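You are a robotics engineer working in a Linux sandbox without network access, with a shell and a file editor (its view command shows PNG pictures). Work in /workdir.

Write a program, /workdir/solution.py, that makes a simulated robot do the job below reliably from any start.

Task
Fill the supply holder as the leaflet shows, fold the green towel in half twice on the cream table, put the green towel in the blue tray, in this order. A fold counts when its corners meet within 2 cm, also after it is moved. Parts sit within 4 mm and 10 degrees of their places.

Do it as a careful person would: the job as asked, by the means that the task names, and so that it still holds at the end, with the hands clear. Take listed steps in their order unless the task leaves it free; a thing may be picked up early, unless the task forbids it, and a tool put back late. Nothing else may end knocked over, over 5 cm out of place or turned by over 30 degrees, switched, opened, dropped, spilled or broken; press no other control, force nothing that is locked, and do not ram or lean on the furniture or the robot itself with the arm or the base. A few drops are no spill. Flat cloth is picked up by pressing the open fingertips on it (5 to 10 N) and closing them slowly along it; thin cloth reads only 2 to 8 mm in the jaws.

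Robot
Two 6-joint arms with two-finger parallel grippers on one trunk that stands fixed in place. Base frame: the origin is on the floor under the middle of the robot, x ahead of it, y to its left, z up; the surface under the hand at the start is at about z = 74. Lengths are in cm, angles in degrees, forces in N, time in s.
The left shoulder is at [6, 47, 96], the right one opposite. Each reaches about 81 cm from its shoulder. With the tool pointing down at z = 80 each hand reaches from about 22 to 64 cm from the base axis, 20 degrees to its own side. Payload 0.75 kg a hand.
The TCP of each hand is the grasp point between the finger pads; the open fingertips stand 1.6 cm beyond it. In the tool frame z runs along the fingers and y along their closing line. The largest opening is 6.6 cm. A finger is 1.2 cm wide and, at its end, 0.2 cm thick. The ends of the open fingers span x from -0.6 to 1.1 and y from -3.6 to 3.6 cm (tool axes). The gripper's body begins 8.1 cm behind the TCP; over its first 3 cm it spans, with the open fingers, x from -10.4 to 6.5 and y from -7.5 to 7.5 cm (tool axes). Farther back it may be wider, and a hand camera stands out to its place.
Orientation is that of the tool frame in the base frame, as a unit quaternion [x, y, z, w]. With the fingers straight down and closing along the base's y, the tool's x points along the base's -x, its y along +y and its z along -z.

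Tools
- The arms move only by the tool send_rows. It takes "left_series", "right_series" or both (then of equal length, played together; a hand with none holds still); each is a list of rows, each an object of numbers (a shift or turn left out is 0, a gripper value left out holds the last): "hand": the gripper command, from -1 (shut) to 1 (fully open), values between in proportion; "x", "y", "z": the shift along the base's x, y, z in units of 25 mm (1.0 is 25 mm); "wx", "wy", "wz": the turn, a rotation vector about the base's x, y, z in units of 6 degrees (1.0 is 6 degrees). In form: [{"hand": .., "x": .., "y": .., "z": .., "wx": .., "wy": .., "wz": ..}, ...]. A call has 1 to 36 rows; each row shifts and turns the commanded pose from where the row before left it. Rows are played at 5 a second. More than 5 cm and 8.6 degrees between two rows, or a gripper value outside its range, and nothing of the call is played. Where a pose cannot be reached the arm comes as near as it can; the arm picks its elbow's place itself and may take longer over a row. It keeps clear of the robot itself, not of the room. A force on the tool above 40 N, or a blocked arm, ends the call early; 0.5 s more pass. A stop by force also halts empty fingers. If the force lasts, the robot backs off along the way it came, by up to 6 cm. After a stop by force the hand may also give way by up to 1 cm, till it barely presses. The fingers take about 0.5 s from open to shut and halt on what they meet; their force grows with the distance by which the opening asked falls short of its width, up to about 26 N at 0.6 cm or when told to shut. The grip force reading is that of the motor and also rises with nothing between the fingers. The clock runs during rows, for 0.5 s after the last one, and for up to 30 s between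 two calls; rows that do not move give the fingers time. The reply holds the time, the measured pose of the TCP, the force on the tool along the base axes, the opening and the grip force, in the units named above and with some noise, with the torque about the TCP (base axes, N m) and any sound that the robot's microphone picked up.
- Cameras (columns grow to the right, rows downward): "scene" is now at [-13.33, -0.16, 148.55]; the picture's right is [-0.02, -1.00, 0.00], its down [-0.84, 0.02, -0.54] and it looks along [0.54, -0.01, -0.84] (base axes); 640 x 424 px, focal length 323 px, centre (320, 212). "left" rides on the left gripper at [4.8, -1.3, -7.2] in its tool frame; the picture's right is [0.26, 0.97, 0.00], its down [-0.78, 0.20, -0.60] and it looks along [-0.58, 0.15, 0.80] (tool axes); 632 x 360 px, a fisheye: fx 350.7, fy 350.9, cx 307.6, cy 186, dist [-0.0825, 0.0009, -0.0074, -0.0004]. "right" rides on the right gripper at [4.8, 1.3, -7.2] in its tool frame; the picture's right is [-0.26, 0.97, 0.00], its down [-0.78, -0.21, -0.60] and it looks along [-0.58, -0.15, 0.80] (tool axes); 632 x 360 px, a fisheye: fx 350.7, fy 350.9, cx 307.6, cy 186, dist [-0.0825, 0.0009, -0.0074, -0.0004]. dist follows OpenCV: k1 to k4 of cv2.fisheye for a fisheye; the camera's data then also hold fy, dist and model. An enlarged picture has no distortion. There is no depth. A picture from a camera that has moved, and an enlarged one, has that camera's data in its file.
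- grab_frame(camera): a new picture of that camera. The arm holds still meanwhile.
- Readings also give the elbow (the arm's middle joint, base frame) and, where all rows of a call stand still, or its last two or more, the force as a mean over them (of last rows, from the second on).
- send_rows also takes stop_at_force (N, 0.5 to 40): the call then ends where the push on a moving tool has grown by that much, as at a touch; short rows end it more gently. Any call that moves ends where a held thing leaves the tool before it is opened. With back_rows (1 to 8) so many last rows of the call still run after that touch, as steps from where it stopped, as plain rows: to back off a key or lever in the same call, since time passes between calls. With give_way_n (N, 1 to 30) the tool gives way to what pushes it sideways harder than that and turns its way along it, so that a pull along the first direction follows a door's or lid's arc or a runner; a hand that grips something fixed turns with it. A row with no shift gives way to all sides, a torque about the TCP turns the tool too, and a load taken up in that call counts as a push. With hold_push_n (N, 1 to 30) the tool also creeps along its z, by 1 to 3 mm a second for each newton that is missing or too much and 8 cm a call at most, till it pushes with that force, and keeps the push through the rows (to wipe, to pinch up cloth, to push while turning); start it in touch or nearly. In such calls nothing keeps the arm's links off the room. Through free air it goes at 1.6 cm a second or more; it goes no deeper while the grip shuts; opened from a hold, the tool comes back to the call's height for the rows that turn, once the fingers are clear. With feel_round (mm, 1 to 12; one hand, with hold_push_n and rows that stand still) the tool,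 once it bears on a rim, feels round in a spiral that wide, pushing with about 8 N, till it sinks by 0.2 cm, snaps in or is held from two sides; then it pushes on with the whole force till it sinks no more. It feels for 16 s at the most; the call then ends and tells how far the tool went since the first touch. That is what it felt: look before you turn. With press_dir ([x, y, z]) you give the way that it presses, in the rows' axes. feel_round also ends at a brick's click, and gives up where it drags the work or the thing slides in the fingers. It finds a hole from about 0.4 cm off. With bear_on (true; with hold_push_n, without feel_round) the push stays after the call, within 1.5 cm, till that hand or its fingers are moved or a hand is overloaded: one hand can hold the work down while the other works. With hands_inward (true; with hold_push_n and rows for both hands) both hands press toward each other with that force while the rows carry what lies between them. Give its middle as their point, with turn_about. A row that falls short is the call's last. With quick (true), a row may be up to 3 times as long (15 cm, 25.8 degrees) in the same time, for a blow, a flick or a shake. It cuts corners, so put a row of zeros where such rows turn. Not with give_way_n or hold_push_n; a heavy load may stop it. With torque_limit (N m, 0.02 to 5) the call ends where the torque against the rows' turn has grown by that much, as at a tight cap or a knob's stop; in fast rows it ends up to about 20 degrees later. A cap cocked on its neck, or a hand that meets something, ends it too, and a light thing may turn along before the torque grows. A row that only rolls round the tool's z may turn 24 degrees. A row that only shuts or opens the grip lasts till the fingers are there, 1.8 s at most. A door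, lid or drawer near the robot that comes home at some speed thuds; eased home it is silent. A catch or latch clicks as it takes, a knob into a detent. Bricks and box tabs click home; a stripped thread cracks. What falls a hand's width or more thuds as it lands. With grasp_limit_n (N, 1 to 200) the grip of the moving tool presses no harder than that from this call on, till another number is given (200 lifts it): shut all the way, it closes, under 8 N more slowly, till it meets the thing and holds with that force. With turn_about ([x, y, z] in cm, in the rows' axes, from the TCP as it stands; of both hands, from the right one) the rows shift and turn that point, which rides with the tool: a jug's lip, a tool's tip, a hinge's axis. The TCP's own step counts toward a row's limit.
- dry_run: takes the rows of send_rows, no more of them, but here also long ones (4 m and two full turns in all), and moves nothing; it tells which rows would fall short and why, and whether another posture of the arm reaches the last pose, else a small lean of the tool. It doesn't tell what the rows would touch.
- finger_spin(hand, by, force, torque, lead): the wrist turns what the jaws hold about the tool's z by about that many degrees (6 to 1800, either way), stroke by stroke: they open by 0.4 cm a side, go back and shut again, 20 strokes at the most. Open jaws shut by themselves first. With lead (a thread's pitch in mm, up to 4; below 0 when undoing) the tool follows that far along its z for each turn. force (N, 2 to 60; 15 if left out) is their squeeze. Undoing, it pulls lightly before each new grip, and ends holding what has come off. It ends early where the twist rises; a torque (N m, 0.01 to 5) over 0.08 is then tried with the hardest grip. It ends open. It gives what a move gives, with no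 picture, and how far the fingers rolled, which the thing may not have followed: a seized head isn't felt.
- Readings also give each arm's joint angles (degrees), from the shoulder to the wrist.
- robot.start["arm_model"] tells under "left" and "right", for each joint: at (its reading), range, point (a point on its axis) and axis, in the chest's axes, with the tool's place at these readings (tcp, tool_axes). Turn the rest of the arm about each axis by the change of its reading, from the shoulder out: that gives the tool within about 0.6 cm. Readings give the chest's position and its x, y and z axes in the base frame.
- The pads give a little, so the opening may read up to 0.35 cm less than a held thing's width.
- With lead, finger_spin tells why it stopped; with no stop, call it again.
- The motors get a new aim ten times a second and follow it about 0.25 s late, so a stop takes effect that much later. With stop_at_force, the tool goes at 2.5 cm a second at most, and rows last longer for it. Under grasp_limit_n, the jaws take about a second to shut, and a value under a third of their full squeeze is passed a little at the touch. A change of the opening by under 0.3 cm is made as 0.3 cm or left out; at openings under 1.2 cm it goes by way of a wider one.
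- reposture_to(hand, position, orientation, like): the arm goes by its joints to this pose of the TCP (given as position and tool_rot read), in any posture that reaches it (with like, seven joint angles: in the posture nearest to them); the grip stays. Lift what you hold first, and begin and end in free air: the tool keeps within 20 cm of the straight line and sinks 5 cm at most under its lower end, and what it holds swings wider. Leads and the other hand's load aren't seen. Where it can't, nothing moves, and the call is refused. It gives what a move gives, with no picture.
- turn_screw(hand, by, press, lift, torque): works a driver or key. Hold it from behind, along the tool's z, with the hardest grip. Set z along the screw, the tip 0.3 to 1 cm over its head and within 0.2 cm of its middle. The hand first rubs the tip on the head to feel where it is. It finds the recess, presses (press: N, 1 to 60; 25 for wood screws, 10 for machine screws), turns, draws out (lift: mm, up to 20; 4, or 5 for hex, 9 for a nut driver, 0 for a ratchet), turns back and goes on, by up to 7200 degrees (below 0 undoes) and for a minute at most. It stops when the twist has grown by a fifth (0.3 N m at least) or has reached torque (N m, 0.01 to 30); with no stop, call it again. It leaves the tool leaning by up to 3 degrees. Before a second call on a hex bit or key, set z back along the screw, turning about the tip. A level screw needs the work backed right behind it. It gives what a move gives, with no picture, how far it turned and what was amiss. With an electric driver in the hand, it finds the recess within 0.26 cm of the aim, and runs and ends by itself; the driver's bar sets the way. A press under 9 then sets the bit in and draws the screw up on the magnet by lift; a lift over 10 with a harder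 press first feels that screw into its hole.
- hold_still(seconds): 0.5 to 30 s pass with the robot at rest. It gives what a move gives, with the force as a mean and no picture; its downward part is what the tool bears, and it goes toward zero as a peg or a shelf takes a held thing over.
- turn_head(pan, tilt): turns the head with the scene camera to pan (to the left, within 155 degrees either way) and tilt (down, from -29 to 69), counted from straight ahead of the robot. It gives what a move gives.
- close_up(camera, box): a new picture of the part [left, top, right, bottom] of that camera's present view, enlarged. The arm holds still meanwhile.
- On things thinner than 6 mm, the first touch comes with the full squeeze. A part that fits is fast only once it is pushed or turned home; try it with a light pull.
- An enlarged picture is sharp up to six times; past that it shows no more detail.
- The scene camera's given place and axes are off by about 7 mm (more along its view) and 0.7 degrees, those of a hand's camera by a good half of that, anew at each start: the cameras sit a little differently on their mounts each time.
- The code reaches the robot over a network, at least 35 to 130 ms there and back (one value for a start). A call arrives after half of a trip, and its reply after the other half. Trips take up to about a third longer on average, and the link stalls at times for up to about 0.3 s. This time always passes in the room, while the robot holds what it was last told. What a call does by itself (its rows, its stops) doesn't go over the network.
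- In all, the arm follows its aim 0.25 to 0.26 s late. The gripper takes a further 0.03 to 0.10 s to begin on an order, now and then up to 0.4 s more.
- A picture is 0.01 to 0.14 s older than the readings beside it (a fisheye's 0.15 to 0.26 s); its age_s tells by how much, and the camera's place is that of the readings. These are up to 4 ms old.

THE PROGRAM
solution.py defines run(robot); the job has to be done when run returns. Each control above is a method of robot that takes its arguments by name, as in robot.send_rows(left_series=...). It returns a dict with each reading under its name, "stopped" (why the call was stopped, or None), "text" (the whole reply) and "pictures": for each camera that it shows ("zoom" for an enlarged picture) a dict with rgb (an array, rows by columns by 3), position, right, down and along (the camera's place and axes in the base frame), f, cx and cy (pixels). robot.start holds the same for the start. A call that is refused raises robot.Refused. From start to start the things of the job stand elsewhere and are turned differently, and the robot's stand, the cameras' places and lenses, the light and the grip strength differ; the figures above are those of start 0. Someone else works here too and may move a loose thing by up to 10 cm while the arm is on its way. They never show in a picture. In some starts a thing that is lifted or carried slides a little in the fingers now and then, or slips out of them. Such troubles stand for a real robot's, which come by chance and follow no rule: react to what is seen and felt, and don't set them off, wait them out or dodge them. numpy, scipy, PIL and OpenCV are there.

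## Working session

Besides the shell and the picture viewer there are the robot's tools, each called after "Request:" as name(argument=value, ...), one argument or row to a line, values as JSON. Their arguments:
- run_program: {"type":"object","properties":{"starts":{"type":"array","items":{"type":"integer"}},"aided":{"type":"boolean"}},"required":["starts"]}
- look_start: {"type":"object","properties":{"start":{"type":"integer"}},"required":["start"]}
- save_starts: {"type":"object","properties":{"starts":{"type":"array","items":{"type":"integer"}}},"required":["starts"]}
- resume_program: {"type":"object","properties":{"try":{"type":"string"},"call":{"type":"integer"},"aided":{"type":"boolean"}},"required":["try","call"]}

Start 0 reads:
t: 0.0
left_position: [33.58, 29.01, 100.38]
left_tool_rot: [0.001, 1.0, 0.005, -0.008]
left_force: [0.4, -0.8, -0.7]
left_ft_torque: [-0.02, 0.02, 0.01]
left_grip_width: 6.59
left_gripper_force: 0.0
left_joint angles: [33.1, -3.8, 0.0, 105.3, 0.0, 79.7, 33.0]
left_elbow: [9.29, 44.91, 126.31]
right_position: [34.56, -6.74, 96.17]
right_tool_rot: [-0.003, 1.0, -0.01, -0.007]
right_force: [0.9, -0.4, -0.2]
right_ft_torque: [-0.01, 0.02, -0.01]
right_grip_width: 6.59
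right_gripper_force: 0.0
right_joint angles: [54.6, 29.5, 0.0, 66.3, 0.0, 85.6, 54.3]
right_elbow: [17.6, -30.7, 119.18]
chest position: [0.01, -0.02, 96.01]
chest axes: [[1.0, 0.0, 0.0], [0.0, 1.0, 0.0], [0.0, 0.0, 1.0]]
head pan, tilt: [-1.3, 57.6]
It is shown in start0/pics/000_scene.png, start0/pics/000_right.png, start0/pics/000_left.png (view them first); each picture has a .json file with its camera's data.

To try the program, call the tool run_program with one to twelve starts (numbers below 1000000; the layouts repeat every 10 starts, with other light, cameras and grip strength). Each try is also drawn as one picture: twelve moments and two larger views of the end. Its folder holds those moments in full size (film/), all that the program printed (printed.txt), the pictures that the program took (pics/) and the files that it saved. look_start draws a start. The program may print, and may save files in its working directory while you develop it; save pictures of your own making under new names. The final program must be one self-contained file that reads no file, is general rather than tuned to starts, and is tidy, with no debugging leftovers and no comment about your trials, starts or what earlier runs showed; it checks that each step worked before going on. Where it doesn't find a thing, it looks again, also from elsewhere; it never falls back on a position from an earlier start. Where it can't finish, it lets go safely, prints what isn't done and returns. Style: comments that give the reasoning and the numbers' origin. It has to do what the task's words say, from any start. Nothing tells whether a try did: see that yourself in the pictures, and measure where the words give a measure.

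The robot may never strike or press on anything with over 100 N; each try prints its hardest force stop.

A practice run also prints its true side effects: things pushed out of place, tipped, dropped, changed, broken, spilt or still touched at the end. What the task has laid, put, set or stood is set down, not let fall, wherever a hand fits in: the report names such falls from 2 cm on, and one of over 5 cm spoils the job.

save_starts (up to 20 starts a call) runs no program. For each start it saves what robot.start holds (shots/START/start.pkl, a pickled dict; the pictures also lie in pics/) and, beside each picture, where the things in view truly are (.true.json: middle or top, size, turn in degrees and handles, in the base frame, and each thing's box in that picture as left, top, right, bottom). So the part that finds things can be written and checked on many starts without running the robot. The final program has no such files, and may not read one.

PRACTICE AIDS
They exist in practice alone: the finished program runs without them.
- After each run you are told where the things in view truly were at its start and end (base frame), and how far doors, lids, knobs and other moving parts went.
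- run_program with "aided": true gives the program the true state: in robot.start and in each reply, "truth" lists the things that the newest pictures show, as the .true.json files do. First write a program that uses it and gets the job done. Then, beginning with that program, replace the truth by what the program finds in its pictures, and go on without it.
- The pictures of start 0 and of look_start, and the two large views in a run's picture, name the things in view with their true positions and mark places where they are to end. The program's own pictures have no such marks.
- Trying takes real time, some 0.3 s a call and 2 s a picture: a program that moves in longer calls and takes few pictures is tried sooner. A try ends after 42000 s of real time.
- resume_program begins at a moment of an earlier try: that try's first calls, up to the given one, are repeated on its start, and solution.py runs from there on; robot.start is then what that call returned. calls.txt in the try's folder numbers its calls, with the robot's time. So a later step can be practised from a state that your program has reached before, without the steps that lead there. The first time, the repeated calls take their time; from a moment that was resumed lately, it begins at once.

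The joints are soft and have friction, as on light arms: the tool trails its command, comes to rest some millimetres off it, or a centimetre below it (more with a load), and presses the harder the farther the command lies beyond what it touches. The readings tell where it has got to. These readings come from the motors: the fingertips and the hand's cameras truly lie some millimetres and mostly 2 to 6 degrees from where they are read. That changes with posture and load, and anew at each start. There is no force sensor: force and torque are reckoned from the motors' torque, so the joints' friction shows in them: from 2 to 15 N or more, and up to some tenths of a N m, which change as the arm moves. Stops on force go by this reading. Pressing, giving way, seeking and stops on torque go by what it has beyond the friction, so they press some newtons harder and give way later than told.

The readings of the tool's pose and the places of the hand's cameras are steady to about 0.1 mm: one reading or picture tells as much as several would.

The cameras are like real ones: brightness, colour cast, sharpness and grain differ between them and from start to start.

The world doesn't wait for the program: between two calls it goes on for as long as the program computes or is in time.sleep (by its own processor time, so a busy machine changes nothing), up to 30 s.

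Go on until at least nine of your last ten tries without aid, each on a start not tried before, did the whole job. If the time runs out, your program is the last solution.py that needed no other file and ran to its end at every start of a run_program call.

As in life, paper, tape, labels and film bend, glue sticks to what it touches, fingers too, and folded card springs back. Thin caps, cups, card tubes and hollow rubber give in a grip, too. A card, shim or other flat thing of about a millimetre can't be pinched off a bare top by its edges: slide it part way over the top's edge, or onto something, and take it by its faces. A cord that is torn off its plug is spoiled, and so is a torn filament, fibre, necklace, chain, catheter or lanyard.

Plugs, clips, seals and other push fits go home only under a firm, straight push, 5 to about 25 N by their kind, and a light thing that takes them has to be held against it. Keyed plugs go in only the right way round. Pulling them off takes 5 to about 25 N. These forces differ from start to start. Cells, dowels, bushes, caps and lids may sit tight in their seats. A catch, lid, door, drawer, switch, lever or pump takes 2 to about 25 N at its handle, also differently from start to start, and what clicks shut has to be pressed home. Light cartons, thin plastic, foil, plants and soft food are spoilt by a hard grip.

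```bash
cd /workdir; ls -laR . | head -50; cat start0/pics/*.json; nproc; free -g; python3 -V; pip list 2>/dev/null
```

```text
.:
total 16
drwxr-xr-x  4 agent agent 4096 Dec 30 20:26 .
drwxr-xr-x 22 root  root  4096 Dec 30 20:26 ..
drwxr-xr-x  2 agent agent 4096 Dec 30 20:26 pics
drwxr-xr-x  3 agent agent 4096 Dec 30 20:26 start0

./pics:
total 8
drwxr-xr-x 2 agent agent 4096 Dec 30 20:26 .
drwxr-xr-x 4 agent agent 4096 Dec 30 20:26 ..

./start0:
total 12
drwxr-xr-x 3 agent agent 4096 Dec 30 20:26 .
drwxr-xr-x 4 agent agent 4096 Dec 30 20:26 ..
drwxr-xr-x 2 agent agent 4096 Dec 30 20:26 pics

./start0/pics:
total 1124
drwxr-xr-x 2 agent agent   4096 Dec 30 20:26 .
drwxr-xr-x 3 agent agent   4096 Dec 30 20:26 ..
-rw-r--r-- 1 agent agent    273 Jan  1  1970 000_left.json
-rw-r--r-- 1 agent agent 378003 Jan  1  1970 000_left.png
-rw-r--r-- 1 agent agent    273 Jan  1  1970 000_right.json
-rw-r--r-- 1 agent agent 295954 Jan  1  1970 000_right.png
-rw-r--r-- 1 agent agent    196 Jan  1  1970 000_scene.json
-rw-r--r-- 1 agent agent 450537 Jan  1  1970 000_scene.png
{"position": [28.92, 27.74, 107.75], "right": [-0.2553, 0.9668, 0.0164], "down": [0.7848, 0.1972, 0.5876], "along": [0.5648, 0.1629, -0.809], "f": 350.7, "cx": 307.6, "cy": 186.0, "fy": 350.9, "dist": [-0.0825, 0.0009, -0.0074, -0.0004], "model": "fisheye", "age_s": 0.229}{"position": [29.82, -5.43, 103.4], "right": [0.249, 0.9682, -0.0201], "down": [0.7844, -0.1895, 0.5906], "along": [0.568, -0.1628, -0.8067], "f": 350.7, "cx": 307.6, "cy": 186.0, "fy": 350.9, "dist": [-0.0825, 0.0009, -0.0074, -0.0004], "model": "fisheye", "age_s": 0.243}{"position": [-13.33, -0.16, 148.55], "right": [-0.022, -0.9998, 0.0], "down": [-0.8439, 0.0186, -0.5361], "along": [0.536, -0.0118, -0.8441], "f": 323.3, "cx": 320.0, "cy": 212.0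, "age_s": 0.126}2
               total        used        free      shared  buff/cache   available
Mem:               3           0           3           0           0           3
Swap:              0           0           0
Python 3.13.15
```

View /workdir/start0/pics/000_scene.png

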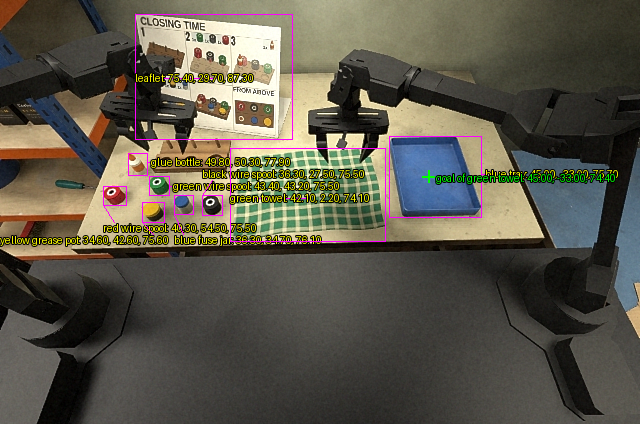

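View /workdir/start0/pics/000_right.png

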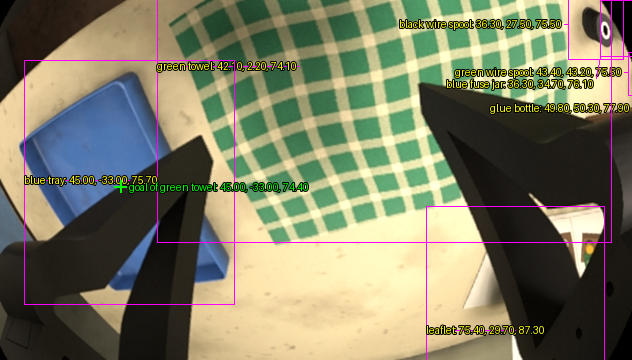

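View /workdir/start0/pics/000_left.png

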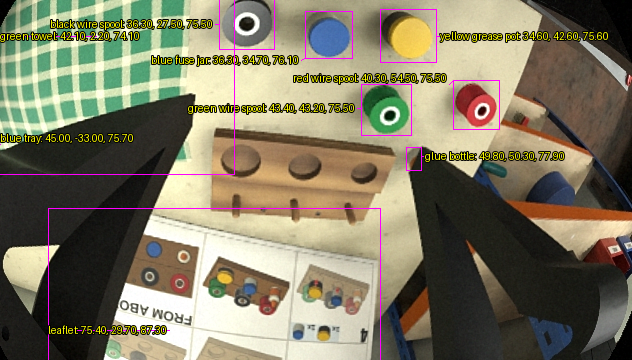

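Request:
save_starts(
  starts=[0,1,2,3,4,5,6,7,8,9,10,11,12,13,14,15,16,17,18,19],
)

```text
shots/0: start.pkl, pics/000_scene.true.json, pics/000_right.true.json, pics/000_left.true.json
shots/1: start.pkl, pics/000_scene.true.json, pics/000_right.true.json, pics/000_left.true.json
shots/2: start.pkl, pics/000_scene.true.json, pics/000_right.true.json, pics/000_left.true.json
shots/3: start.pkl, pics/000_scene.true.json, pics/000_right.true.json, pics/000_left.true.json
shots/4: start.pkl, pics/000_scene.true.json, pics/000_right.true.json, pics/000_left.true.json
shots/5: start.pkl, pics/000_scene.true.json, pics/000_right.true.json, pics/000_left.true.json
shots/6: start.pkl, pics/000_scene.true.json, pics/000_right.true.json, pics/000_left.true.json
shots/7: start.pkl, pics/000_scene.true.json, pics/000_right.true.json, pics/000_left.true.json
shots/8: start.pkl, pics/000_scene.true.json, pics/000_right.true.json, pics/000_left.true.json
shots/9: start.pkl, pics/000_scene.true.json, pics/000_right.true.json, pics/000_left.true.json
shots/10: start.pkl, pics/000_scene.true.json, pics/000_right.true.json, pics/000_left.true.json
shots/11: start.pkl, pics/000_scene.true.json, pics/000_right.true.json, pics/000_left.true.json
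shots/12: start.pkl, pics/000_scene.true.json, pics/000_right.true.json, pics/000_left.true.json
shots/13: start.pkl, pics/000_scene.true.json, pics/000_right.true.json, pics/000_left.true.json
shots/14: start.pkl, pics/000_scene.true.json, pics/000_right.true.json, pics/000_left.true.json
shots/15: start.pkl, pics/000_scene.true.json, pics/000_right.true.json, pics/000_left.true.json
shots/16: start.pkl, pics/000_scene.true.json, pics/000_right.true.json, pics/000_left.true.json
shots/17: start.pkl, pics/000_scene.true.json, pics/000_right.true.json, pics/000_left.true.json
shots/18: start.pkl, pics/000_scene.true.json, pics/000_right.true.json, pics/000_left.true.json
shots/19: start.pkl, pics/000_scene.true.json, pics/000_right.true.json, pics/000_left.true.json
```

```bash
cd /workdir; ls -R shots | head -40; python3 -c "
import numpy, scipy, PIL, cv2
print(numpy.__version__, scipy.__version__, PIL.__version__, cv2.__version__)
import pkgutil; print([m.name for m in pkgutil.iter_modules() if 'site-packages' in str(m.module_finder)])"
```

```text
shots:
0
1
10
11
12
13
14
15
16
17
18
19
2
3
4
5
6
7
8
9

shots/0:
pics
start.pkl

shots/0/pics:
000_left.json
000_left.png
000_left.true.json
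000_right.json
000_right.png
000_right.true.json
000_scene.json
000_scene.png
000_scene.true.json

shots/1:
pics
start.pkl
2.3.5 1.16.1 12.3.0 4.12.0
['OpenGL', 'PIL', 'absl', 'etils', 'fsspec', 'glfw', 'importlib_resources', 'mujoco', 'numpy', 'scipy', 'typing_extensions', 'zipp']
```

```bash
cd /workdir; cat shots/0/pics/000_scene.true.json; echo; cat shots/0/pics/000_left.true.json; echo; python3 -c "
import pickle
s=pickle.load(open('shots/0/start.pkl','rb'))
for k,v in s.items():
    if k=='pictures':
        for c,p in v.items(): print(c,{a:(b if a!='rgb' else b.shape) for a,b in p.items()})
    else: print(k,':',v)
"
python3 -c "
from PIL import Image
for n,(a,b) in enumerate([(0,4),(4,8),(8,12)]):
    im=Image.new('RGB',(1280*1,848))
    for i in range(a,b):
        im.paste(Image.open(f'shots/{i}/pics/000_scene.png'),((i-a)%2*640,(i-a)//2*424))
    im.save(f'pics/m{n}.png')
"
```

```text
{"time_s": 0.0, "things": [{"name": "green wire spool", "centre": [43.4, 43.2, 75.5], "size": [4.4, 4.4, 3.0], "yaw": -92.0, "tilt": 0, "foot_top_z": [74.0, 77.0], "box": [149, 176, 169, 195]}, {"name": "red wire spool", "centre": [40.3, 54.5, 75.5], "size": [4.4, 4.4, 3.0], "yaw": -176.0, "tilt": 0, "foot_top_z": [74.0, 77.0], "box": [103, 186, 126, 205]}, {"name": "black wire spool", "centre": [36.3, 27.5, 75.5], "size": [4.4, 4.4, 3.0], "yaw": -26.0, "tilt": 0, "foot_top_z": [74.0, 77.0], "box": [202, 195, 222, 215]}, {"name": "glue bottle", "centre": [49.8, 50.3, 77.9], "size": [3.0, 3.0, 7.8], "yaw": -51.0, "tilt": 0, "foot_top_z": [74.0, 81.8], "box": [128, 153, 147, 175]}, {"name": "blue fuse jar", "centre": [36.3, 34.7, 76.1], "size": [3.6, 3.6, 4.2], "yaw": -118.0, "tilt": 0, "foot_top_z": [74.0, 78.2], "box": [174, 195, 193, 214]}, {"name": "yellow grease pot", "centre":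 [34.6, 42.6, 75.6], "size": [4.3, 4.3, 3.3], "yaw": 12.0, "tilt": 0, "foot_top_z": [74.0, 77.3], "box": [142, 202, 164, 222]}, {"name": "green towel", "centre": [42.1, 2.2, 74.1], "corners": [[29.5, -18.2, 74.1], [57.2, -16.9, 74.1], [53.8, 23.1, 74.1], [26.1, 21.8, 74.1]], "top_z": 74.2, "own_corners": [[26.1, 21.8, 74.1], [29.5, -18.2, 74.1], [57.2, -16.9, 74.1], [53.8, 23.1, 74.1]], "lies_open": 1.0, "box": [230, 148, 385, 241]}, {"name": "cream table", "top": [60.0, 1.5, 74.0], "size": [118.0, 68.0], "yaw": -90.0}, {"name": "towel tray", "top": [45.0, -33.0, 74.4], "size": [19.4, 25.4], "yaw": -90.0}, {"name": "blue tray", "centre": [45.0, -33.0, 75.7], "size": [20.0, 26.0, 3.5], "yaw": -90.0, "tilt": 0, "foot_top_z": [74.0, 77.5], "box": [389, 136, 481, 217]}, {"name": "leaflet", "centre": [75.4, 29.7, 87.3], "size": [42.0, 19.3, 26.5], "yaw": -102.0, "tilt": 0, "foot_top_z": [74.0, 100.5], "box": [135, 14, 292, 139]}]}
{"time_s": 0.0, "things": [{"name": "green wire spool", "centre": [43.4, 43.2, 75.5], "size": [4.4, 4.4, 3.0], "yaw": -92.0, "tilt": 0, "foot_top_z": [74.0, 77.0], "box": [361, 84, 411, 135]}, {"name": "red wire spool", "centre": [40.3, 54.5, 75.5], "size": [4.4, 4.4, 3.0], "yaw": -176.0, "tilt": 0, "foot_top_z": [74.0, 77.0], "box": [453, 80, 499, 129]}, {"name": "black wire spool", "centre": [36.3, 27.5, 75.5], "size": [4.4, 4.4, 3.0], "yaw": -26.0, "tilt": 0, "foot_top_z": [74.0, 77.0], "box": [219, -5, 274, 49]}, {"name": "glue bottle", "centre": [49.8, 50.3, 77.9], "size": [3.0, 3.0, 7.8], "yaw": -51.0, "tilt": 0, "foot_top_z": [74.0, 81.8], "box": [406, 147, 421, 170]}, {"name": "blue fuse jar", "centre": [36.3, 34.7, 76.1], "size": [3.6, 3.6, 4.2], "yaw": -118.0, "tilt": 0, "foot_top_z": [74.0, 78.2], "box": [305, 11, 352, 58]}, {"name": "yellow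 grease pot", "centre": [34.6, 42.6, 75.6], "size": [4.3, 4.3, 3.3], "yaw": 12.0, "tilt": 0, "foot_top_z": [74.0, 77.3], "box": [380, 9, 436, 62]}, {"name": "green towel", "centre": [42.1, 2.2, 74.1], "corners": [[29.5, -18.2, 74.1], [57.2, -16.9, 74.1], [53.8, 23.1, 74.1], [26.1, 21.8, 74.1]], "top_z": 74.2, "own_corners": [[26.1, 21.8, 74.1], [29.5, -18.2, 74.1], [57.2, -16.9, 74.1], [53.8, 23.1, 74.1]], "lies_open": 1.0, "box": [-42, -117, 234, 174]}, {"name": "cream table", "top": [60.0, 1.5, 74.0], "size": [118.0, 68.0], "yaw": -90.0}, {"name": "towel tray", "top": [45.0, -33.0, 74.4], "size": [19.4, 25.4], "yaw": -90.0}, {"name": "blue tray", "centre": [45.0, -33.0, 75.7], "size": [20.0, 26.0, 3.5], "yaw": -90.0, "tilt": 0, "foot_top_z": [74.0, 77.5], "box": [-40, 134, -37, 143]}, {"name": "leaflet", "centre": [75.4, 29.7, 87.3], "size": [42.0, 19.3, 26.5], "yaw": -102.0, "tilt": 0, "foot_top_z": [74.0, 100.5], "box": [48, 208, 380, 447]}]}
stopped : None
text : t: 0.0
left_position: [33.58, 29.01, 100.38]
left_tool_rot: [0.001, 1.0, 0.005, -0.008]
left_force: [0.4, -0.8, -0.7]
left_ft_torque: [-0.02, 0.02, 0.01]
left_grip_width: 6.59
left_gripper_force: 0.0
left_joint angles: [33.1, -3.8, 0.0, 105.3, 0.0, 79.7, 33.0]
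left_elbow: [9.29, 44.91, 126.31]
right_position: [34.56, -6.74, 96.17]
right_tool_rot: [-0.003, 1.0, -0.01, -0.007]
right_force: [0.9, -0.4, -0.2]
right_ft_torque: [-0.01, 0.02, -0.01]
right_grip_width: 6.59
right_gripper_force: 0.0
right_joint angles: [54.6, 29.5, 0.0, 66.3, 0.0, 85.6, 54.3]
right_elbow: [17.6, -30.7, 119.18]
chest position: [0.01, -0.02, 96.01]
chest axes: [[1.0, 0.0, 0.0], [0.0, 1.0, 0.0], [0.0, 0.0, 1.0]]
head pan, tilt: [-1.3, 57.6]
t : 0.0
left_position : [33.58, 29.01, 100.38]
left_tool_rot : [0.001, 1.0, 0.005, -0.008]
left_force : [0.4, -0.8, -0.7]
left_ft_torque : [-0.02, 0.02, 0.01]
left_grip_width : 6.59
left_gripper_force : 0.0
left_joint angles : [33.1, -3.8, 0.0, 105.3, 0.0, 79.7, 33.0]
left_elbow : [9.29, 44.91, 126.31]
right_position : [34.56, -6.74, 96.17]
right_tool_rot : [-0.003, 1.0, -0.01, -0.007]
right_force : [0.9, -0.4, -0.2]
right_ft_torque : [-0.01, 0.02, -0.01]
right_grip_width : 6.59
right_gripper_force : 0.0
right_joint angles : [54.6, 29.5, 0.0, 66.3, 0.0, 85.6, 54.3]
right_elbow : [17.6, -30.7, 119.18]
chest position : [0.01, -0.02, 96.01]
chest axes : [[1.0, 0.0, 0.0], [0.0, 1.0, 0.0], [0.0, 0.0, 1.0]]
head pan, tilt : [-1.3, 57.6]
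scene {'position': array([-13.33,  -0.16, 148.55]), 'right': array([-0.022 , -0.9998,  0.    ]), 'down': array([-0.8439,  0.0186, -0.5361]), 'along': array([ 0.536 , -0.0118, -0.8441]), 'f': 323.3, 'cx': 320.0, 'cy': 212.0, 'age_s': 0.126, 'rgb': (424, 640, 3)}
right {'position': array([ 29.82,  -5.43, 103.4 ]), 'right': array([ 0.249 ,  0.9682, -0.0201]), 'down': array([ 0.7844, -0.1895,  0.5906]), 'along': array([ 0.568 , -0.1628, -0.8067]), 'f': 350.7, 'cx': 307.6, 'cy': 186.0, 'fy': 350.9, 'dist': array([-0.0825,  0.0009, -0.0074, -0.0004]), 'model': 'fisheye', 'age_s': 0.243, 'rgb': (360, 632, 3)}
left {'position': array([ 28.92,  27.74, 107.75]), 'right': array([-0.2553,  0.9668,  0.0164]), 'down': array([0.7848, 0.1972, 0.5876]), 'along': array([ 0.5648,  0.1629, -0.809 ]), 'f': 350.7, 'cx': 307.6, 'cy': 186.0, 'fy': 350.9, 'dist': array([-0.0825,  0.0009, -0.0074, -0.0004]), 'model': 'fisheye', 'age_s': 0.229, 'rgb': (360, 632, 3)}
arm_model : {'left': {'at': [33.13, -3.85, 0.0, 105.32, 0.0, 79.71, 32.95], 'range': [[-175.0, 175.0], [-104.0, 70.0], [0.0, 0.0], [2.0, 178.0], [-175.0, 175.0], [-105.0, 126.0], [-175.0, 175.0]], 'point': [[6.0, 47.0, -4.8], [6.0, 47.0, 0.0], [6.0, 47.0, 0.0], [9.29, 44.85, 30.33], [25.7, 34.14, 26.35], [33.91, 28.78, 24.36], [33.73, 28.9, 13.89]], 'axis': [[0.0, 0.0, -1.0], [0.5465, 0.8374, 0.0], [0.0, 0.0, 0.0], [0.5465, 0.8374, 0.0], [-0.8207, 0.5356, 0.1989], [0.5465, 0.8374, 0.0], [0.0173, -0.0113, 0.9998]], 'slides': [False, False, False, False, False, False, False], 'tcp': [33.57, 29.01, 4.39], 'tool_axes': [[-0.9999, 0.0022, 0.0165], [0.0023, 0.9999, 0.0113], [-0.0165, 0.0113, -0.9998]]}, 'right': {'at': [54.65, 29.52, 0.0, 66.31, 0.03, 85.56, 54.27], 'range': [[-175.0, 175.0], [-104.0, 70.0], [0.0, 0.0], [2.0, 178.0], [-175.0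, 175.0], [-105.0, 126.0], [-175.0, 175.0]], 'point': [[6.0, -47.0, -4.81], [6.0, -47.0, 0.0], [6.0, -47.0, 0.0], [17.55, -30.72, 23.17], [29.06, -14.49, 21.14], [34.82, -6.38, 20.13], [34.67, -6.58, 9.66]], 'axis': [[0.0, 0.0, 1.0], [-0.8156, 0.5786, 0.0], [0.0, 0.0, 0.0], [-0.8156, 0.5786, 0.0], [0.5756, 0.8114, -0.1015], [-0.8156, 0.5786, 0.0005], [-0.0144, -0.0194, -0.9997]], 'slides': [False, False, False, False, False, False, False], 'tcp': [34.54, -6.76, 0.16], 'tool_axes': [[-0.9999, -0.0057, 0.0137], [-0.006, 0.9998, -0.0193], [-0.0136, -0.0194, -0.9997]]}}
```

View /workdir/pics/m0.png

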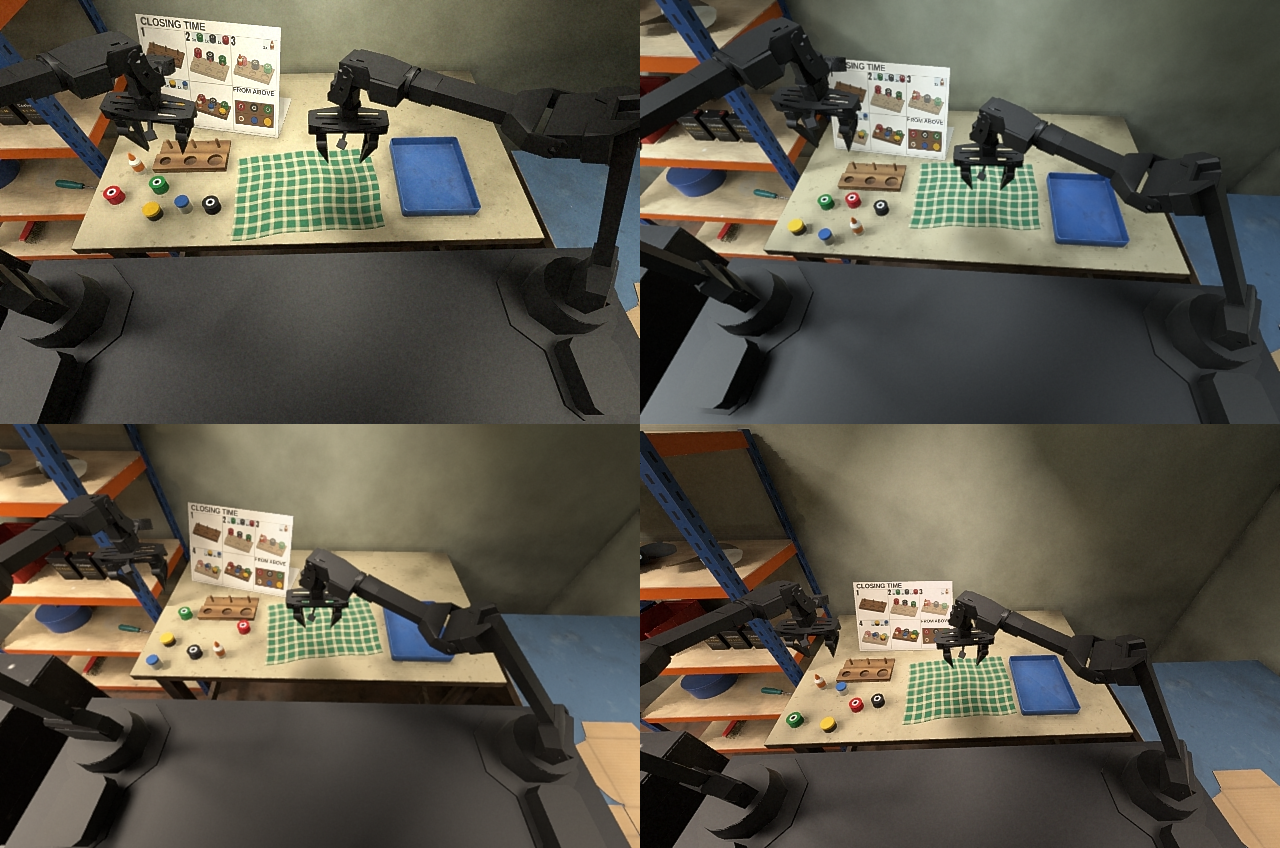

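View /workdir/pics/m1.png

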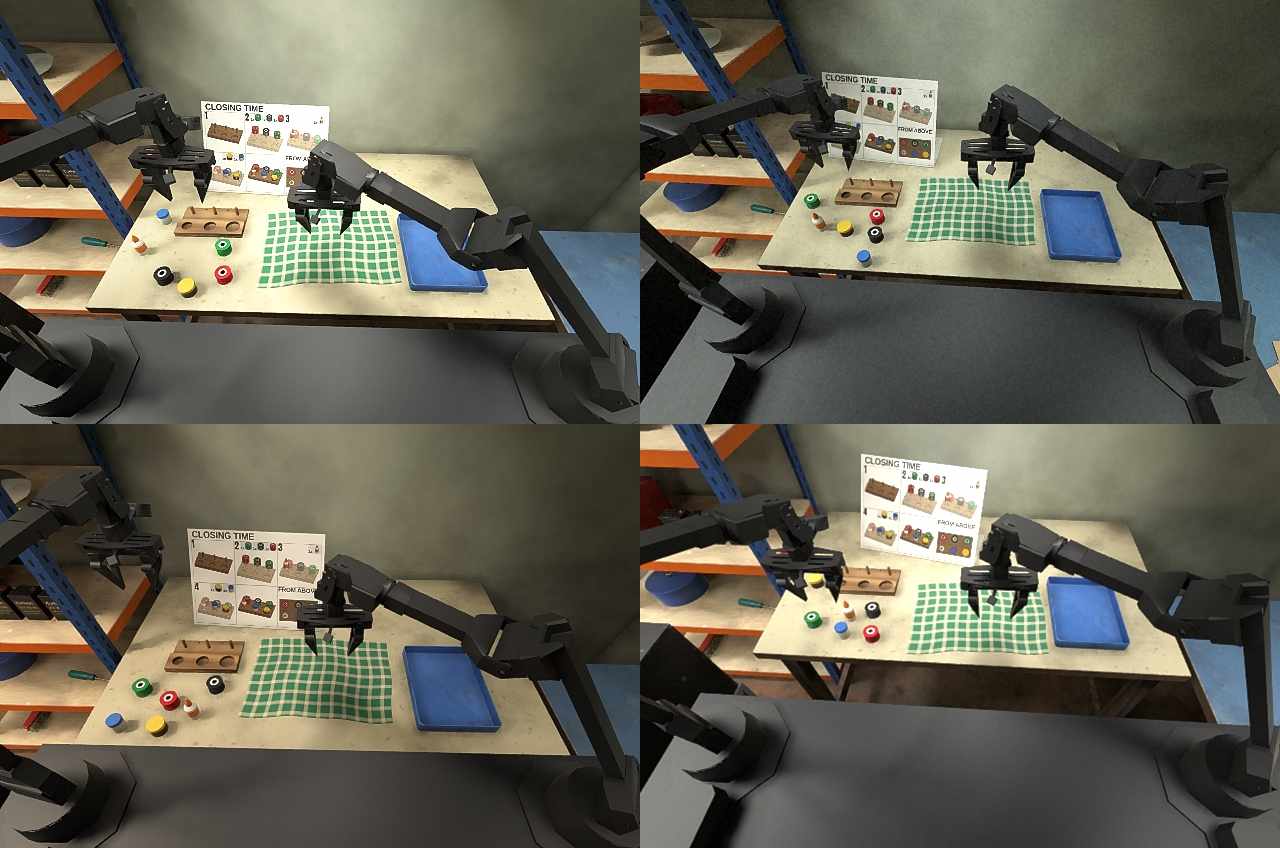

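View /workdir/pics/m2.png

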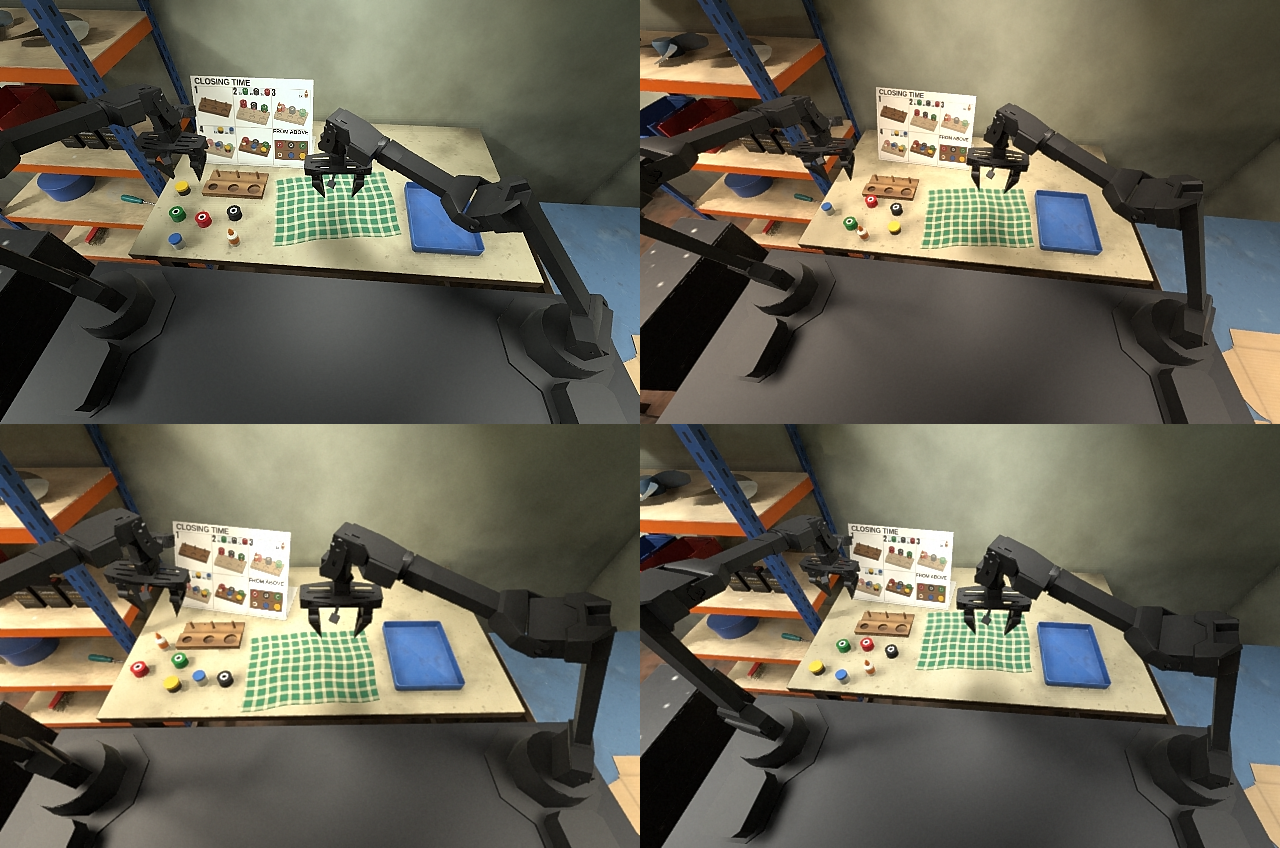

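```bash
cd /workdir; python3 -c "
import json,pickle
for i in range(20):
    t=json.load(open(f'shots/{i}/pics/000_scene.true.json'))
    s=pickle.load(open(f'shots/{i}/start.pkl','rb'))
    p=s['pictures']
    print('---',i,s['left_position'],s['right_position'],s['head pan, tilt'],p['scene']['position'],p['scene']['f'],p['left']['f'],p['left']['cx'],p['left']['cy'],p['left']['rgb'].shape, s['chest position'])
    if i>=10: continue
    for o in t['things']:
        print('  ',o['name'],o.get('centre',o.get('top')),o.get('size'),o.get('yaw'),o.get('own_corners',''))
"
cat > solution.py <<'E'
def run(robot):
    print([a for a in dir(robot) if not a.startswith('_')])
    print(robot.start.get('truth'))
    r=robot.send_rows(left_series=[{"y":1.0,"x":-0.3,"z":0.3}]*8,right_series=[{"y":-1.0,"x":-0.3,"z":0.3}]*8)
    print(r['text'], list(r['pictures']))
    r=robot.turn_head(pan=20,tilt=42)
    print(r['text'], list(r['pictures']))
    r=robot.grab_frame(camera='scene')
    print(r['text'], list(r['pictures']))
    import numpy as np
    p=r['pictures']['scene']
    def proj(P):
        d=np.array(P)-p['position']
        return p['cx']+p['f']*d@p['right']/(d@p['along']),p['cy']+p['f']*d@p['down']/(d@p['along'])
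    for t in r['truth']:
        if t['name']=='leaflet':
            b=t['box']
            r2=robot.close_up(camera='scene',box=b)
            print(r2['text'],{k:(v if k!='rgb' else v.shape) for k,v in r2['pictures']['zoom'].items()})
            w=b[2]-b[0];h=b[3]-b[1]
            r2=robot.close_up(camera='scene',box=[b[0]+w//2,b[1]+h//2,b[2],b[3]])
            print(r2['text'],{k:(v if k!='rgb' else v.shape) for k,v in r2['pictures']['zoom'].items()})
    u,v=proj([50,38,74])
    r2=robot.close_up(camera='scene',box=[int(u-80),int(v-50),int(u+80),int(v+70)])
E
```

```text
--- 0 [33.58, 29.01, 100.38] [34.56, -6.74, 96.17] [-1.3, 57.6] [-13.33  -0.16 148.55] 323.3 350.7 307.6 186.0 (360, 632, 3) [0.01, -0.02, 96.01]
   green wire spool [43.4, 43.2, 75.5] [4.4, 4.4, 3.0] -92.0 
   red wire spool [40.3, 54.5, 75.5] [4.4, 4.4, 3.0] -176.0 
   black wire spool [36.3, 27.5, 75.5] [4.4, 4.4, 3.0] -26.0 
   glue bottle [49.8, 50.3, 77.9] [3.0, 3.0, 7.8] -51.0 
   blue fuse jar [36.3, 34.7, 76.1] [3.6, 3.6, 4.2] -118.0 
   yellow grease pot [34.6, 42.6, 75.6] [4.3, 4.3, 3.3] 12.0 
   green towel [42.1, 2.2, 74.1] None None [[26.1, 21.8, 74.1], [29.5, -18.2, 74.1], [57.2, -16.9, 74.1], [53.8, 23.1, 74.1]]
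   cream table [60.0, 1.5, 74.0] [118.0, 68.0] -90.0 
   towel tray [45.0, -33.0, 74.4] [19.4, 25.4] -90.0 
   blue tray [45.0, -33.0, 75.7] [20.0, 26.0, 3.5] -90.0 
   leaflet [75.4, 29.7, 87.3] [42.0, 19.3, 26.5] -102.0 
--- 1 [32.31, 30.38, 109.23] [35.0, -2.17, 96.07] [3.8, 53.8] [-12.9    0.52 149.06] 295.2 350.7 307.6 186.0 (360, 632, 3) [0.01, 0.02, 96.0]
   green wire spool [42.2, 47.9, 75.5] [4.4, 4.4, 3.0] -106.0 
   red wire spool [43.5, 39.5, 75.5] [4.4, 4.4, 3.0] 169.0 
   black wire spool [41.1, 29.8, 75.5] [4.4, 4.4, 3.0] 156.0 
   glue bottle [32.7, 34.9, 77.9] [3.0, 3.0, 7.8] -107.0 
   blue fuse jar [29.2, 43.0, 76.1] [3.6, 3.6, 4.2] 176.0 
   yellow grease pot [32.2, 53.2, 75.6] [4.3, 4.3, 3.3] 138.0 
   green towel [50.4, 0.6, 74.1] None None [[35.0, 20.6, 74.1], [37.2, -19.4, 74.1], [64.9, -19.0, 74.1], [62.7, 21.1, 74.1]]
   cream table [60.0, 1.5, 74.0] [118.0, 68.0] -90.0 
   towel tray [45.0, -33.0, 74.4] [19.4, 25.4] -90.0 
   blue tray [45.0, -33.0, 75.7] [20.0, 26.0, 3.5] -90.0 
--- 2 [39.53, 44.53, 103.44] [35.05, 0.43, 96.01] [0.9, 51.4] [-1.261e+01  1.400e-01  1.494e+02] 270.1 350.7 307.6 186.0 (360, 632, 3) [0.02, -0.02, 96.01]
   green wire spool [55.9, 51.4, 75.5] [4.4, 4.4, 3.0] 69.0 
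   red wire spool [49.5, 28.3, 75.5] [4.4, 4.4, 3.0] -66.0 
   black wire spool [38.4, 42.5, 75.5] [4.4, 4.4, 3.0] -151.0 
   glue bottle [38.4, 33.8, 77.9] [3.0, 3.0, 7.8] 65.0 
   blue fuse jar [33.7, 53.8, 76.1] [3.6, 3.6, 4.2] 80.0 
   yellow grease pot [43.2, 53.1, 75.6] [4.3, 4.3, 3.3] -28.0 
   green towel [51.9, 0.5, 74.1] None None [[34.6, 18.9, 74.1], [40.8, -20.8, 74.1], [68.3, -17.5, 74.1], [62.1, 22.1, 74.1]]
   cream table [65.0, 1.5, 74.0] [118.0, 68.0] -90.0 
   towel tray [50.0, -33.0, 74.4] [19.4, 25.4] -90.0 
   blue tray [50.0, -33.0, 75.7] [20.0, 26.0, 3.5] -90.0 
--- 3 [37.58, 37.61, 102.44] [34.95, -3.63, 100.09] [-1.9, 41.3] [-11.69  -0.3  150.89] 241.4 350.7 307.6 186.0 (360, 632, 3) [-0.01, 0.0, 96.01]
   green wire spool [32.6, 54.3, 75.5] [4.4, 4.4, 3.0] -175.0 
   red wire spool [37.7, 35.2, 75.5] [4.4, 4.4, 3.0] -91.0 
   black wire spool [39.2, 27.8, 75.5] [4.4, 4.4, 3.0] 89.0 
   glue bottle [47.2, 51.1, 77.9] [3.0, 3.0, 7.8] -42.0 
   blue fuse jar [44.4, 42.1, 76.1] [3.6, 3.6, 4.2] -132.0 
   yellow grease pot [30.3, 42.2, 75.6] [4.3, 4.3, 3.3] -99.0 
   green towel [46.2, -1.3, 74.1] None None [[30.3, 18.3, 74.1], [33.5, -21.7, 74.1], [61.2, -20.5, 74.1], [58.0, 19.5, 74.1]]
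   cream table [60.0, 1.5, 74.0] [118.0, 68.0] -90.0 
   towel tray [45.0, -33.0, 74.4] [19.4, 25.4] -90.0 
   blue tray [45.0, -33.0, 75.7] [20.0, 26.0, 3.5] -90.0 
--- 4 [35.98, 29.47, 104.56] [35.08, 0.21, 96.06] [1.0, 46.6] [-12.14   0.16 150.09] 309.7 350.7 307.6 186.0 (360, 632, 3) [0.0, -0.02, 96.02]
   green wire spool [44.1, 29.9, 75.5] [4.4, 4.4, 3.0] 84.0 
   red wire spool [34.8, 27.6, 75.5] [4.4, 4.4, 3.0] 148.0 
   black wire spool [34.0, 43.8, 75.5] [4.4, 4.4, 3.0] 72.0 
   glue bottle [42.9, 53.7, 77.9] [3.0, 3.0, 7.8] -149.0 
   blue fuse jar [55.1, 51.4, 76.1] [3.6, 3.6, 4.2] 86.0 
   yellow grease pot [30.4, 36.1, 75.6] [4.3, 4.3, 3.3] 148.0 
   green towel [47.6, -1.1, 74.1] None None [[31.8, 18.6, 74.1], [34.8, -21.4, 74.1], [62.5, -20.4, 74.1], [59.5, 19.6, 74.1]]
   cream table [60.0, 1.5, 74.0] [118.0, 68.0] -90.0 
   towel tray [45.0, -33.0, 74.4] [19.4, 25.4] -90.0 
   blue tray [45.0, -33.0, 75.7] [20.0, 26.0, 3.5] -90.0 
--- 5 [41.96, 35.73, 99.07] [34.91, -4.07, 101.42] [3.4, 51.1] [-12.6    0.49 149.44] 289.4 350.7 307.6 186.0 (360, 632, 3) [0.01, 0.01, 96.01]
   green wire spool [48.8, 53.8, 75.5] [4.4, 4.4, 3.0] -96.0 
   red wire spool [43.6, 30.4, 75.5] [4.4, 4.4, 3.0] 112.0 
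   black wire spool [36.6, 29.2, 75.5] [4.4, 4.4, 3.0] -179.0 
   glue bottle [39.0, 47.2, 77.9] [3.0, 3.0, 7.8] -130.0 
   blue fuse jar [27.7, 30.0, 76.1] [3.6, 3.6, 4.2] -71.0 
   yellow grease pot [38.2, 39.0, 75.6] [4.3, 4.3, 3.3] 31.0 
   green towel [50.7, 0.0, 74.1] None None [[35.8, 20.4, 74.1], [37.0, -19.7, 74.1], [64.7, -19.9, 74.1], [63.5, 20.2, 74.1]]
   cream table [60.0, 1.5, 74.0] [118.0, 68.0] -90.0 
   towel tray [45.0, -33.0, 74.4] [19.4, 25.4] -90.0 
   blue tray [45.0, -33.0, 75.7] [20.0, 26.0, 3.5] -90.0 
   leaflet [80.8, 35.4, 87.3] [42.0, 19.3, 26.5] -95.0 
--- 6 [42.23, 39.79, 107.86] [35.07, -1.23, 96.08] [1.3, 47.1] [-12.19   0.2  150.01] 321.7 350.7 307.6 186.0 (360, 632, 3) [0.0, 0.0, 95.99]
   green wire spool [37.6, 50.0, 75.5] [4.4, 4.4, 3.0] 9.0 
   red wire spool [33.7, 41.1, 75.5] [4.4, 4.4, 3.0] 110.0 
   black wire spool [39.0, 30.3, 75.5] [4.4, 4.4, 3.0] -22.0 
   glue bottle [30.3, 33.9, 77.9] [3.0, 3.0, 7.8] 122.0 
   blue fuse jar [26.6, 51.7, 76.1] [3.6, 3.6, 4.2] -160.0 
   yellow grease pot [26.2, 41.6, 75.6] [4.3, 4.3, 3.3] 119.0 
   green towel [43.9, 1.6, 74.1] None None [[30.1, 22.7, 74.1], [29.3, -17.4, 74.1], [57.0, -19.0, 74.1], [57.8, 21.1, 74.1]]
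   cream table [55.0, 1.5, 74.0] [118.0, 68.0] -90.0 
   towel tray [40.0, -33.0, 74.4] [19.4, 25.4] -90.0 
   blue tray [40.0, -33.0, 75.7] [20.0, 26.0, 3.5] -90.0 
   leaflet [71.9, 22.1, 87.3] [42.0, 19.3, 26.5] -93.0 
--- 7 [34.91, 33.64, 99.15] [34.87, -4.12, 96.16] [3.7, 52.3] [-12.73   0.51 149.26] 323.9 350.7 307.6 186.0 (360, 632, 3) [-0.0, 0.0, 96.0]
   green wire spool [46.6, 47.5, 75.5] [4.4, 4.4, 3.0] 171.0 
   red wire spool [42.5, 29.1, 75.5] [4.4, 4.4, 3.0] -100.0 
   black wire spool [51.5, 30.7, 75.5] [4.4, 4.4, 3.0] -166.0 
   glue bottle [49.1, 37.0, 77.9] [3.0, 3.0, 7.8] -175.0 
   blue fuse jar [42.7, 37.4, 76.1] [3.6, 3.6, 4.2] 32.0 
   yellow grease pot [62.8, 51.9, 75.6] [4.3, 4.3, 3.3] 32.0 
   green towel [52.9, -1.1, 74.1] None None [[37.2, 18.7, 74.1], [40.0, -21.3, 74.1], [67.7, -20.4, 74.1], [64.9, 19.6, 74.1]]
   cream table [70.0, 1.5, 74.0] [118.0, 68.0] -90.0 
   towel tray [55.0, -33.0, 74.4] [19.4, 25.4] -90.0 
   blue tray [55.0, -33.0, 75.7] [20.0, 26.0, 3.5] -90.0 
--- 8 [35.09, 37.48, 99.57] [35.02, 0.17, 96.0] [4.1, 52.9] [-12.8    0.57 149.18] 286.9 350.7 307.6 186.0 (360, 632, 3) [0.01, -0.02, 96.01]
   green wire spool [39.7, 51.2, 75.5] [4.4, 4.4, 3.0] 84.0 
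   red wire spool [38.2, 42.1, 75.5] [4.4, 4.4, 3.0] 133.0 
   black wire spool [41.4, 32.9, 75.5] [4.4, 4.4, 3.0] 86.0 
   glue bottle [31.3, 30.3, 77.9] [3.0, 3.0, 7.8] 83.0 
   blue fuse jar [29.2, 47.0, 76.1] [3.6, 3.6, 4.2] -40.0 
   yellow grease pot [50.6, 53.5, 75.6] [4.3, 4.3, 3.3] 106.0 
   green towel [48.8, 1.0, 74.1] None None [[30.9, 18.8, 74.1], [38.3, -20.6, 74.1], [65.7, -16.5, 74.1], [58.3, 22.9, 74.1]]
   cream table [60.0, 1.5, 74.0] [118.0, 68.0] -90.0 
   towel tray [45.0, -33.0, 74.4] [19.4, 25.4] -90.0 
   blue tray [45.0, -33.0, 75.7] [20.0, 26.0, 3.5] -90.0 
   leaflet [74.4, 31.2, 87.3] [42.0, 19.3, 26.5] -90.0 
--- 9 [34.79, 40.5, 100.11] [34.98, -3.61, 100.64] [6.0, 52.3] [-12.76   0.83 149.27] 243.2 350.7 307.6 186.0 (360, 632, 3) [0.0, 0.01, 96.0]
   green wire spool [34.6, 45.2, 75.5] [4.4, 4.4, 3.0] -155.0 
   red wire spool [45.6, 41.2, 75.5] [4.4, 4.4, 3.0] 103.0 
   black wire spool [43.0, 30.3, 75.5] [4.4, 4.4, 3.0] 171.0 
   glue bottle [30.0, 38.4, 77.9] [3.0, 3.0, 7.8] 22.0 
   blue fuse jar [39.7, 55.8, 76.1] [3.6, 3.6, 4.2] 141.0 
   yellow grease pot [34.4, 28.7, 75.6] [4.3, 4.3, 3.3] -28.0 
   green towel [44.9, -0.4, 74.1] None None [[27.9, 18.3, 74.1], [33.4, -21.4, 74.1], [60.9, -18.7, 74.1], [55.5, 21.0, 74.1]]
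   cream table [60.0, 1.5, 74.0] [118.0, 68.0] -90.0 
   towel tray [45.0, -33.0, 74.4] [19.4, 25.4] -90.0 
   blue tray [45.0, -33.0, 75.7] [20.0, 26.0, 3.5] -90.0 
--- 10 [35.4, 34.0, 105.05] [28.43, -4.78, 105.55] [-0.5, 47.9] [-1.2260e+01 -7.0000e-02  1.4989e+02] 289.9 350.7 307.6 186.0 (360, 632, 3) [0.01, -0.03, 96.01]
--- 11 [43.39, 40.34, 100.18] [28.61, -3.26, 104.99] [4.5, 50.2] [-12.52   0.65 149.56] 257.9 350.7 307.6 186.0 (360, 632, 3) [-0.01, -0.01, 96.0]
--- 12 [29.75, 33.85, 106.64] [35.02, -2.15, 96.05] [0.9, 53.2] [-1.2820e+01  1.3000e-01  1.4914e+02] 290.7 350.7 307.6 186.0 (360, 632, 3) [0.0, -0.01, 96.01]
--- 13 [41.07, 38.2, 109.13] [28.7, 1.08, 103.11] [-1.5, 45.7] [-12.05  -0.22 150.21] 292.2 350.7 307.6 186.0 (360, 632, 3) [-0.02, 0.0, 95.98]
--- 14 [40.51, 35.72, 102.73] [34.85, -4.49, 96.13] [2.6, 54.6] [-12.98   0.36 148.95] 314.5 350.7 307.6 186.0 (360, 632, 3) [-0.01, 0.0, 96.0]
--- 15 [37.39, 37.17, 107.99] [35.04, -2.62, 100.29] [3.3, 51.3] [-12.62   0.47 149.4 ] 256.4 350.7 307.6 186.0 (360, 632, 3) [-0.0, -0.01, 95.99]
--- 16 [30.92, 40.21, 103.24] [34.96, -2.97, 96.07] [-2.7, 62.9] [-14.01  -0.31 147.91] 238.8 350.7 307.6 186.0 (360, 632, 3) [-0.0, 0.01, 95.99]
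--- 17 [41.37, 31.05, 100.68] [35.01, -2.86, 99.04] [-0.6, 42.4] [-1.1760e+01 -1.0000e-01  1.5072e+02] 290.3 350.7 307.6 186.0 (360, 632, 3) [0.02, 0.01, 96.02]
--- 18 [32.07, 32.7, 102.67] [35.07, -0.18, 96.05] [1.3, 41.2] [-11.67   0.21 150.91] 265.0 350.7 307.6 186.0 (360, 632, 3) [0.0, -0.01, 96.01]
--- 19 [35.48, 33.86, 107.82] [34.99, -3.24, 96.08] [0.0, 51.2] [-1.2600e+01  1.0000e-02  1.4941e+02] 254.3 350.7 307.6 186.0 (360, 632, 3) [0.0, 0.01, 96.0]
```

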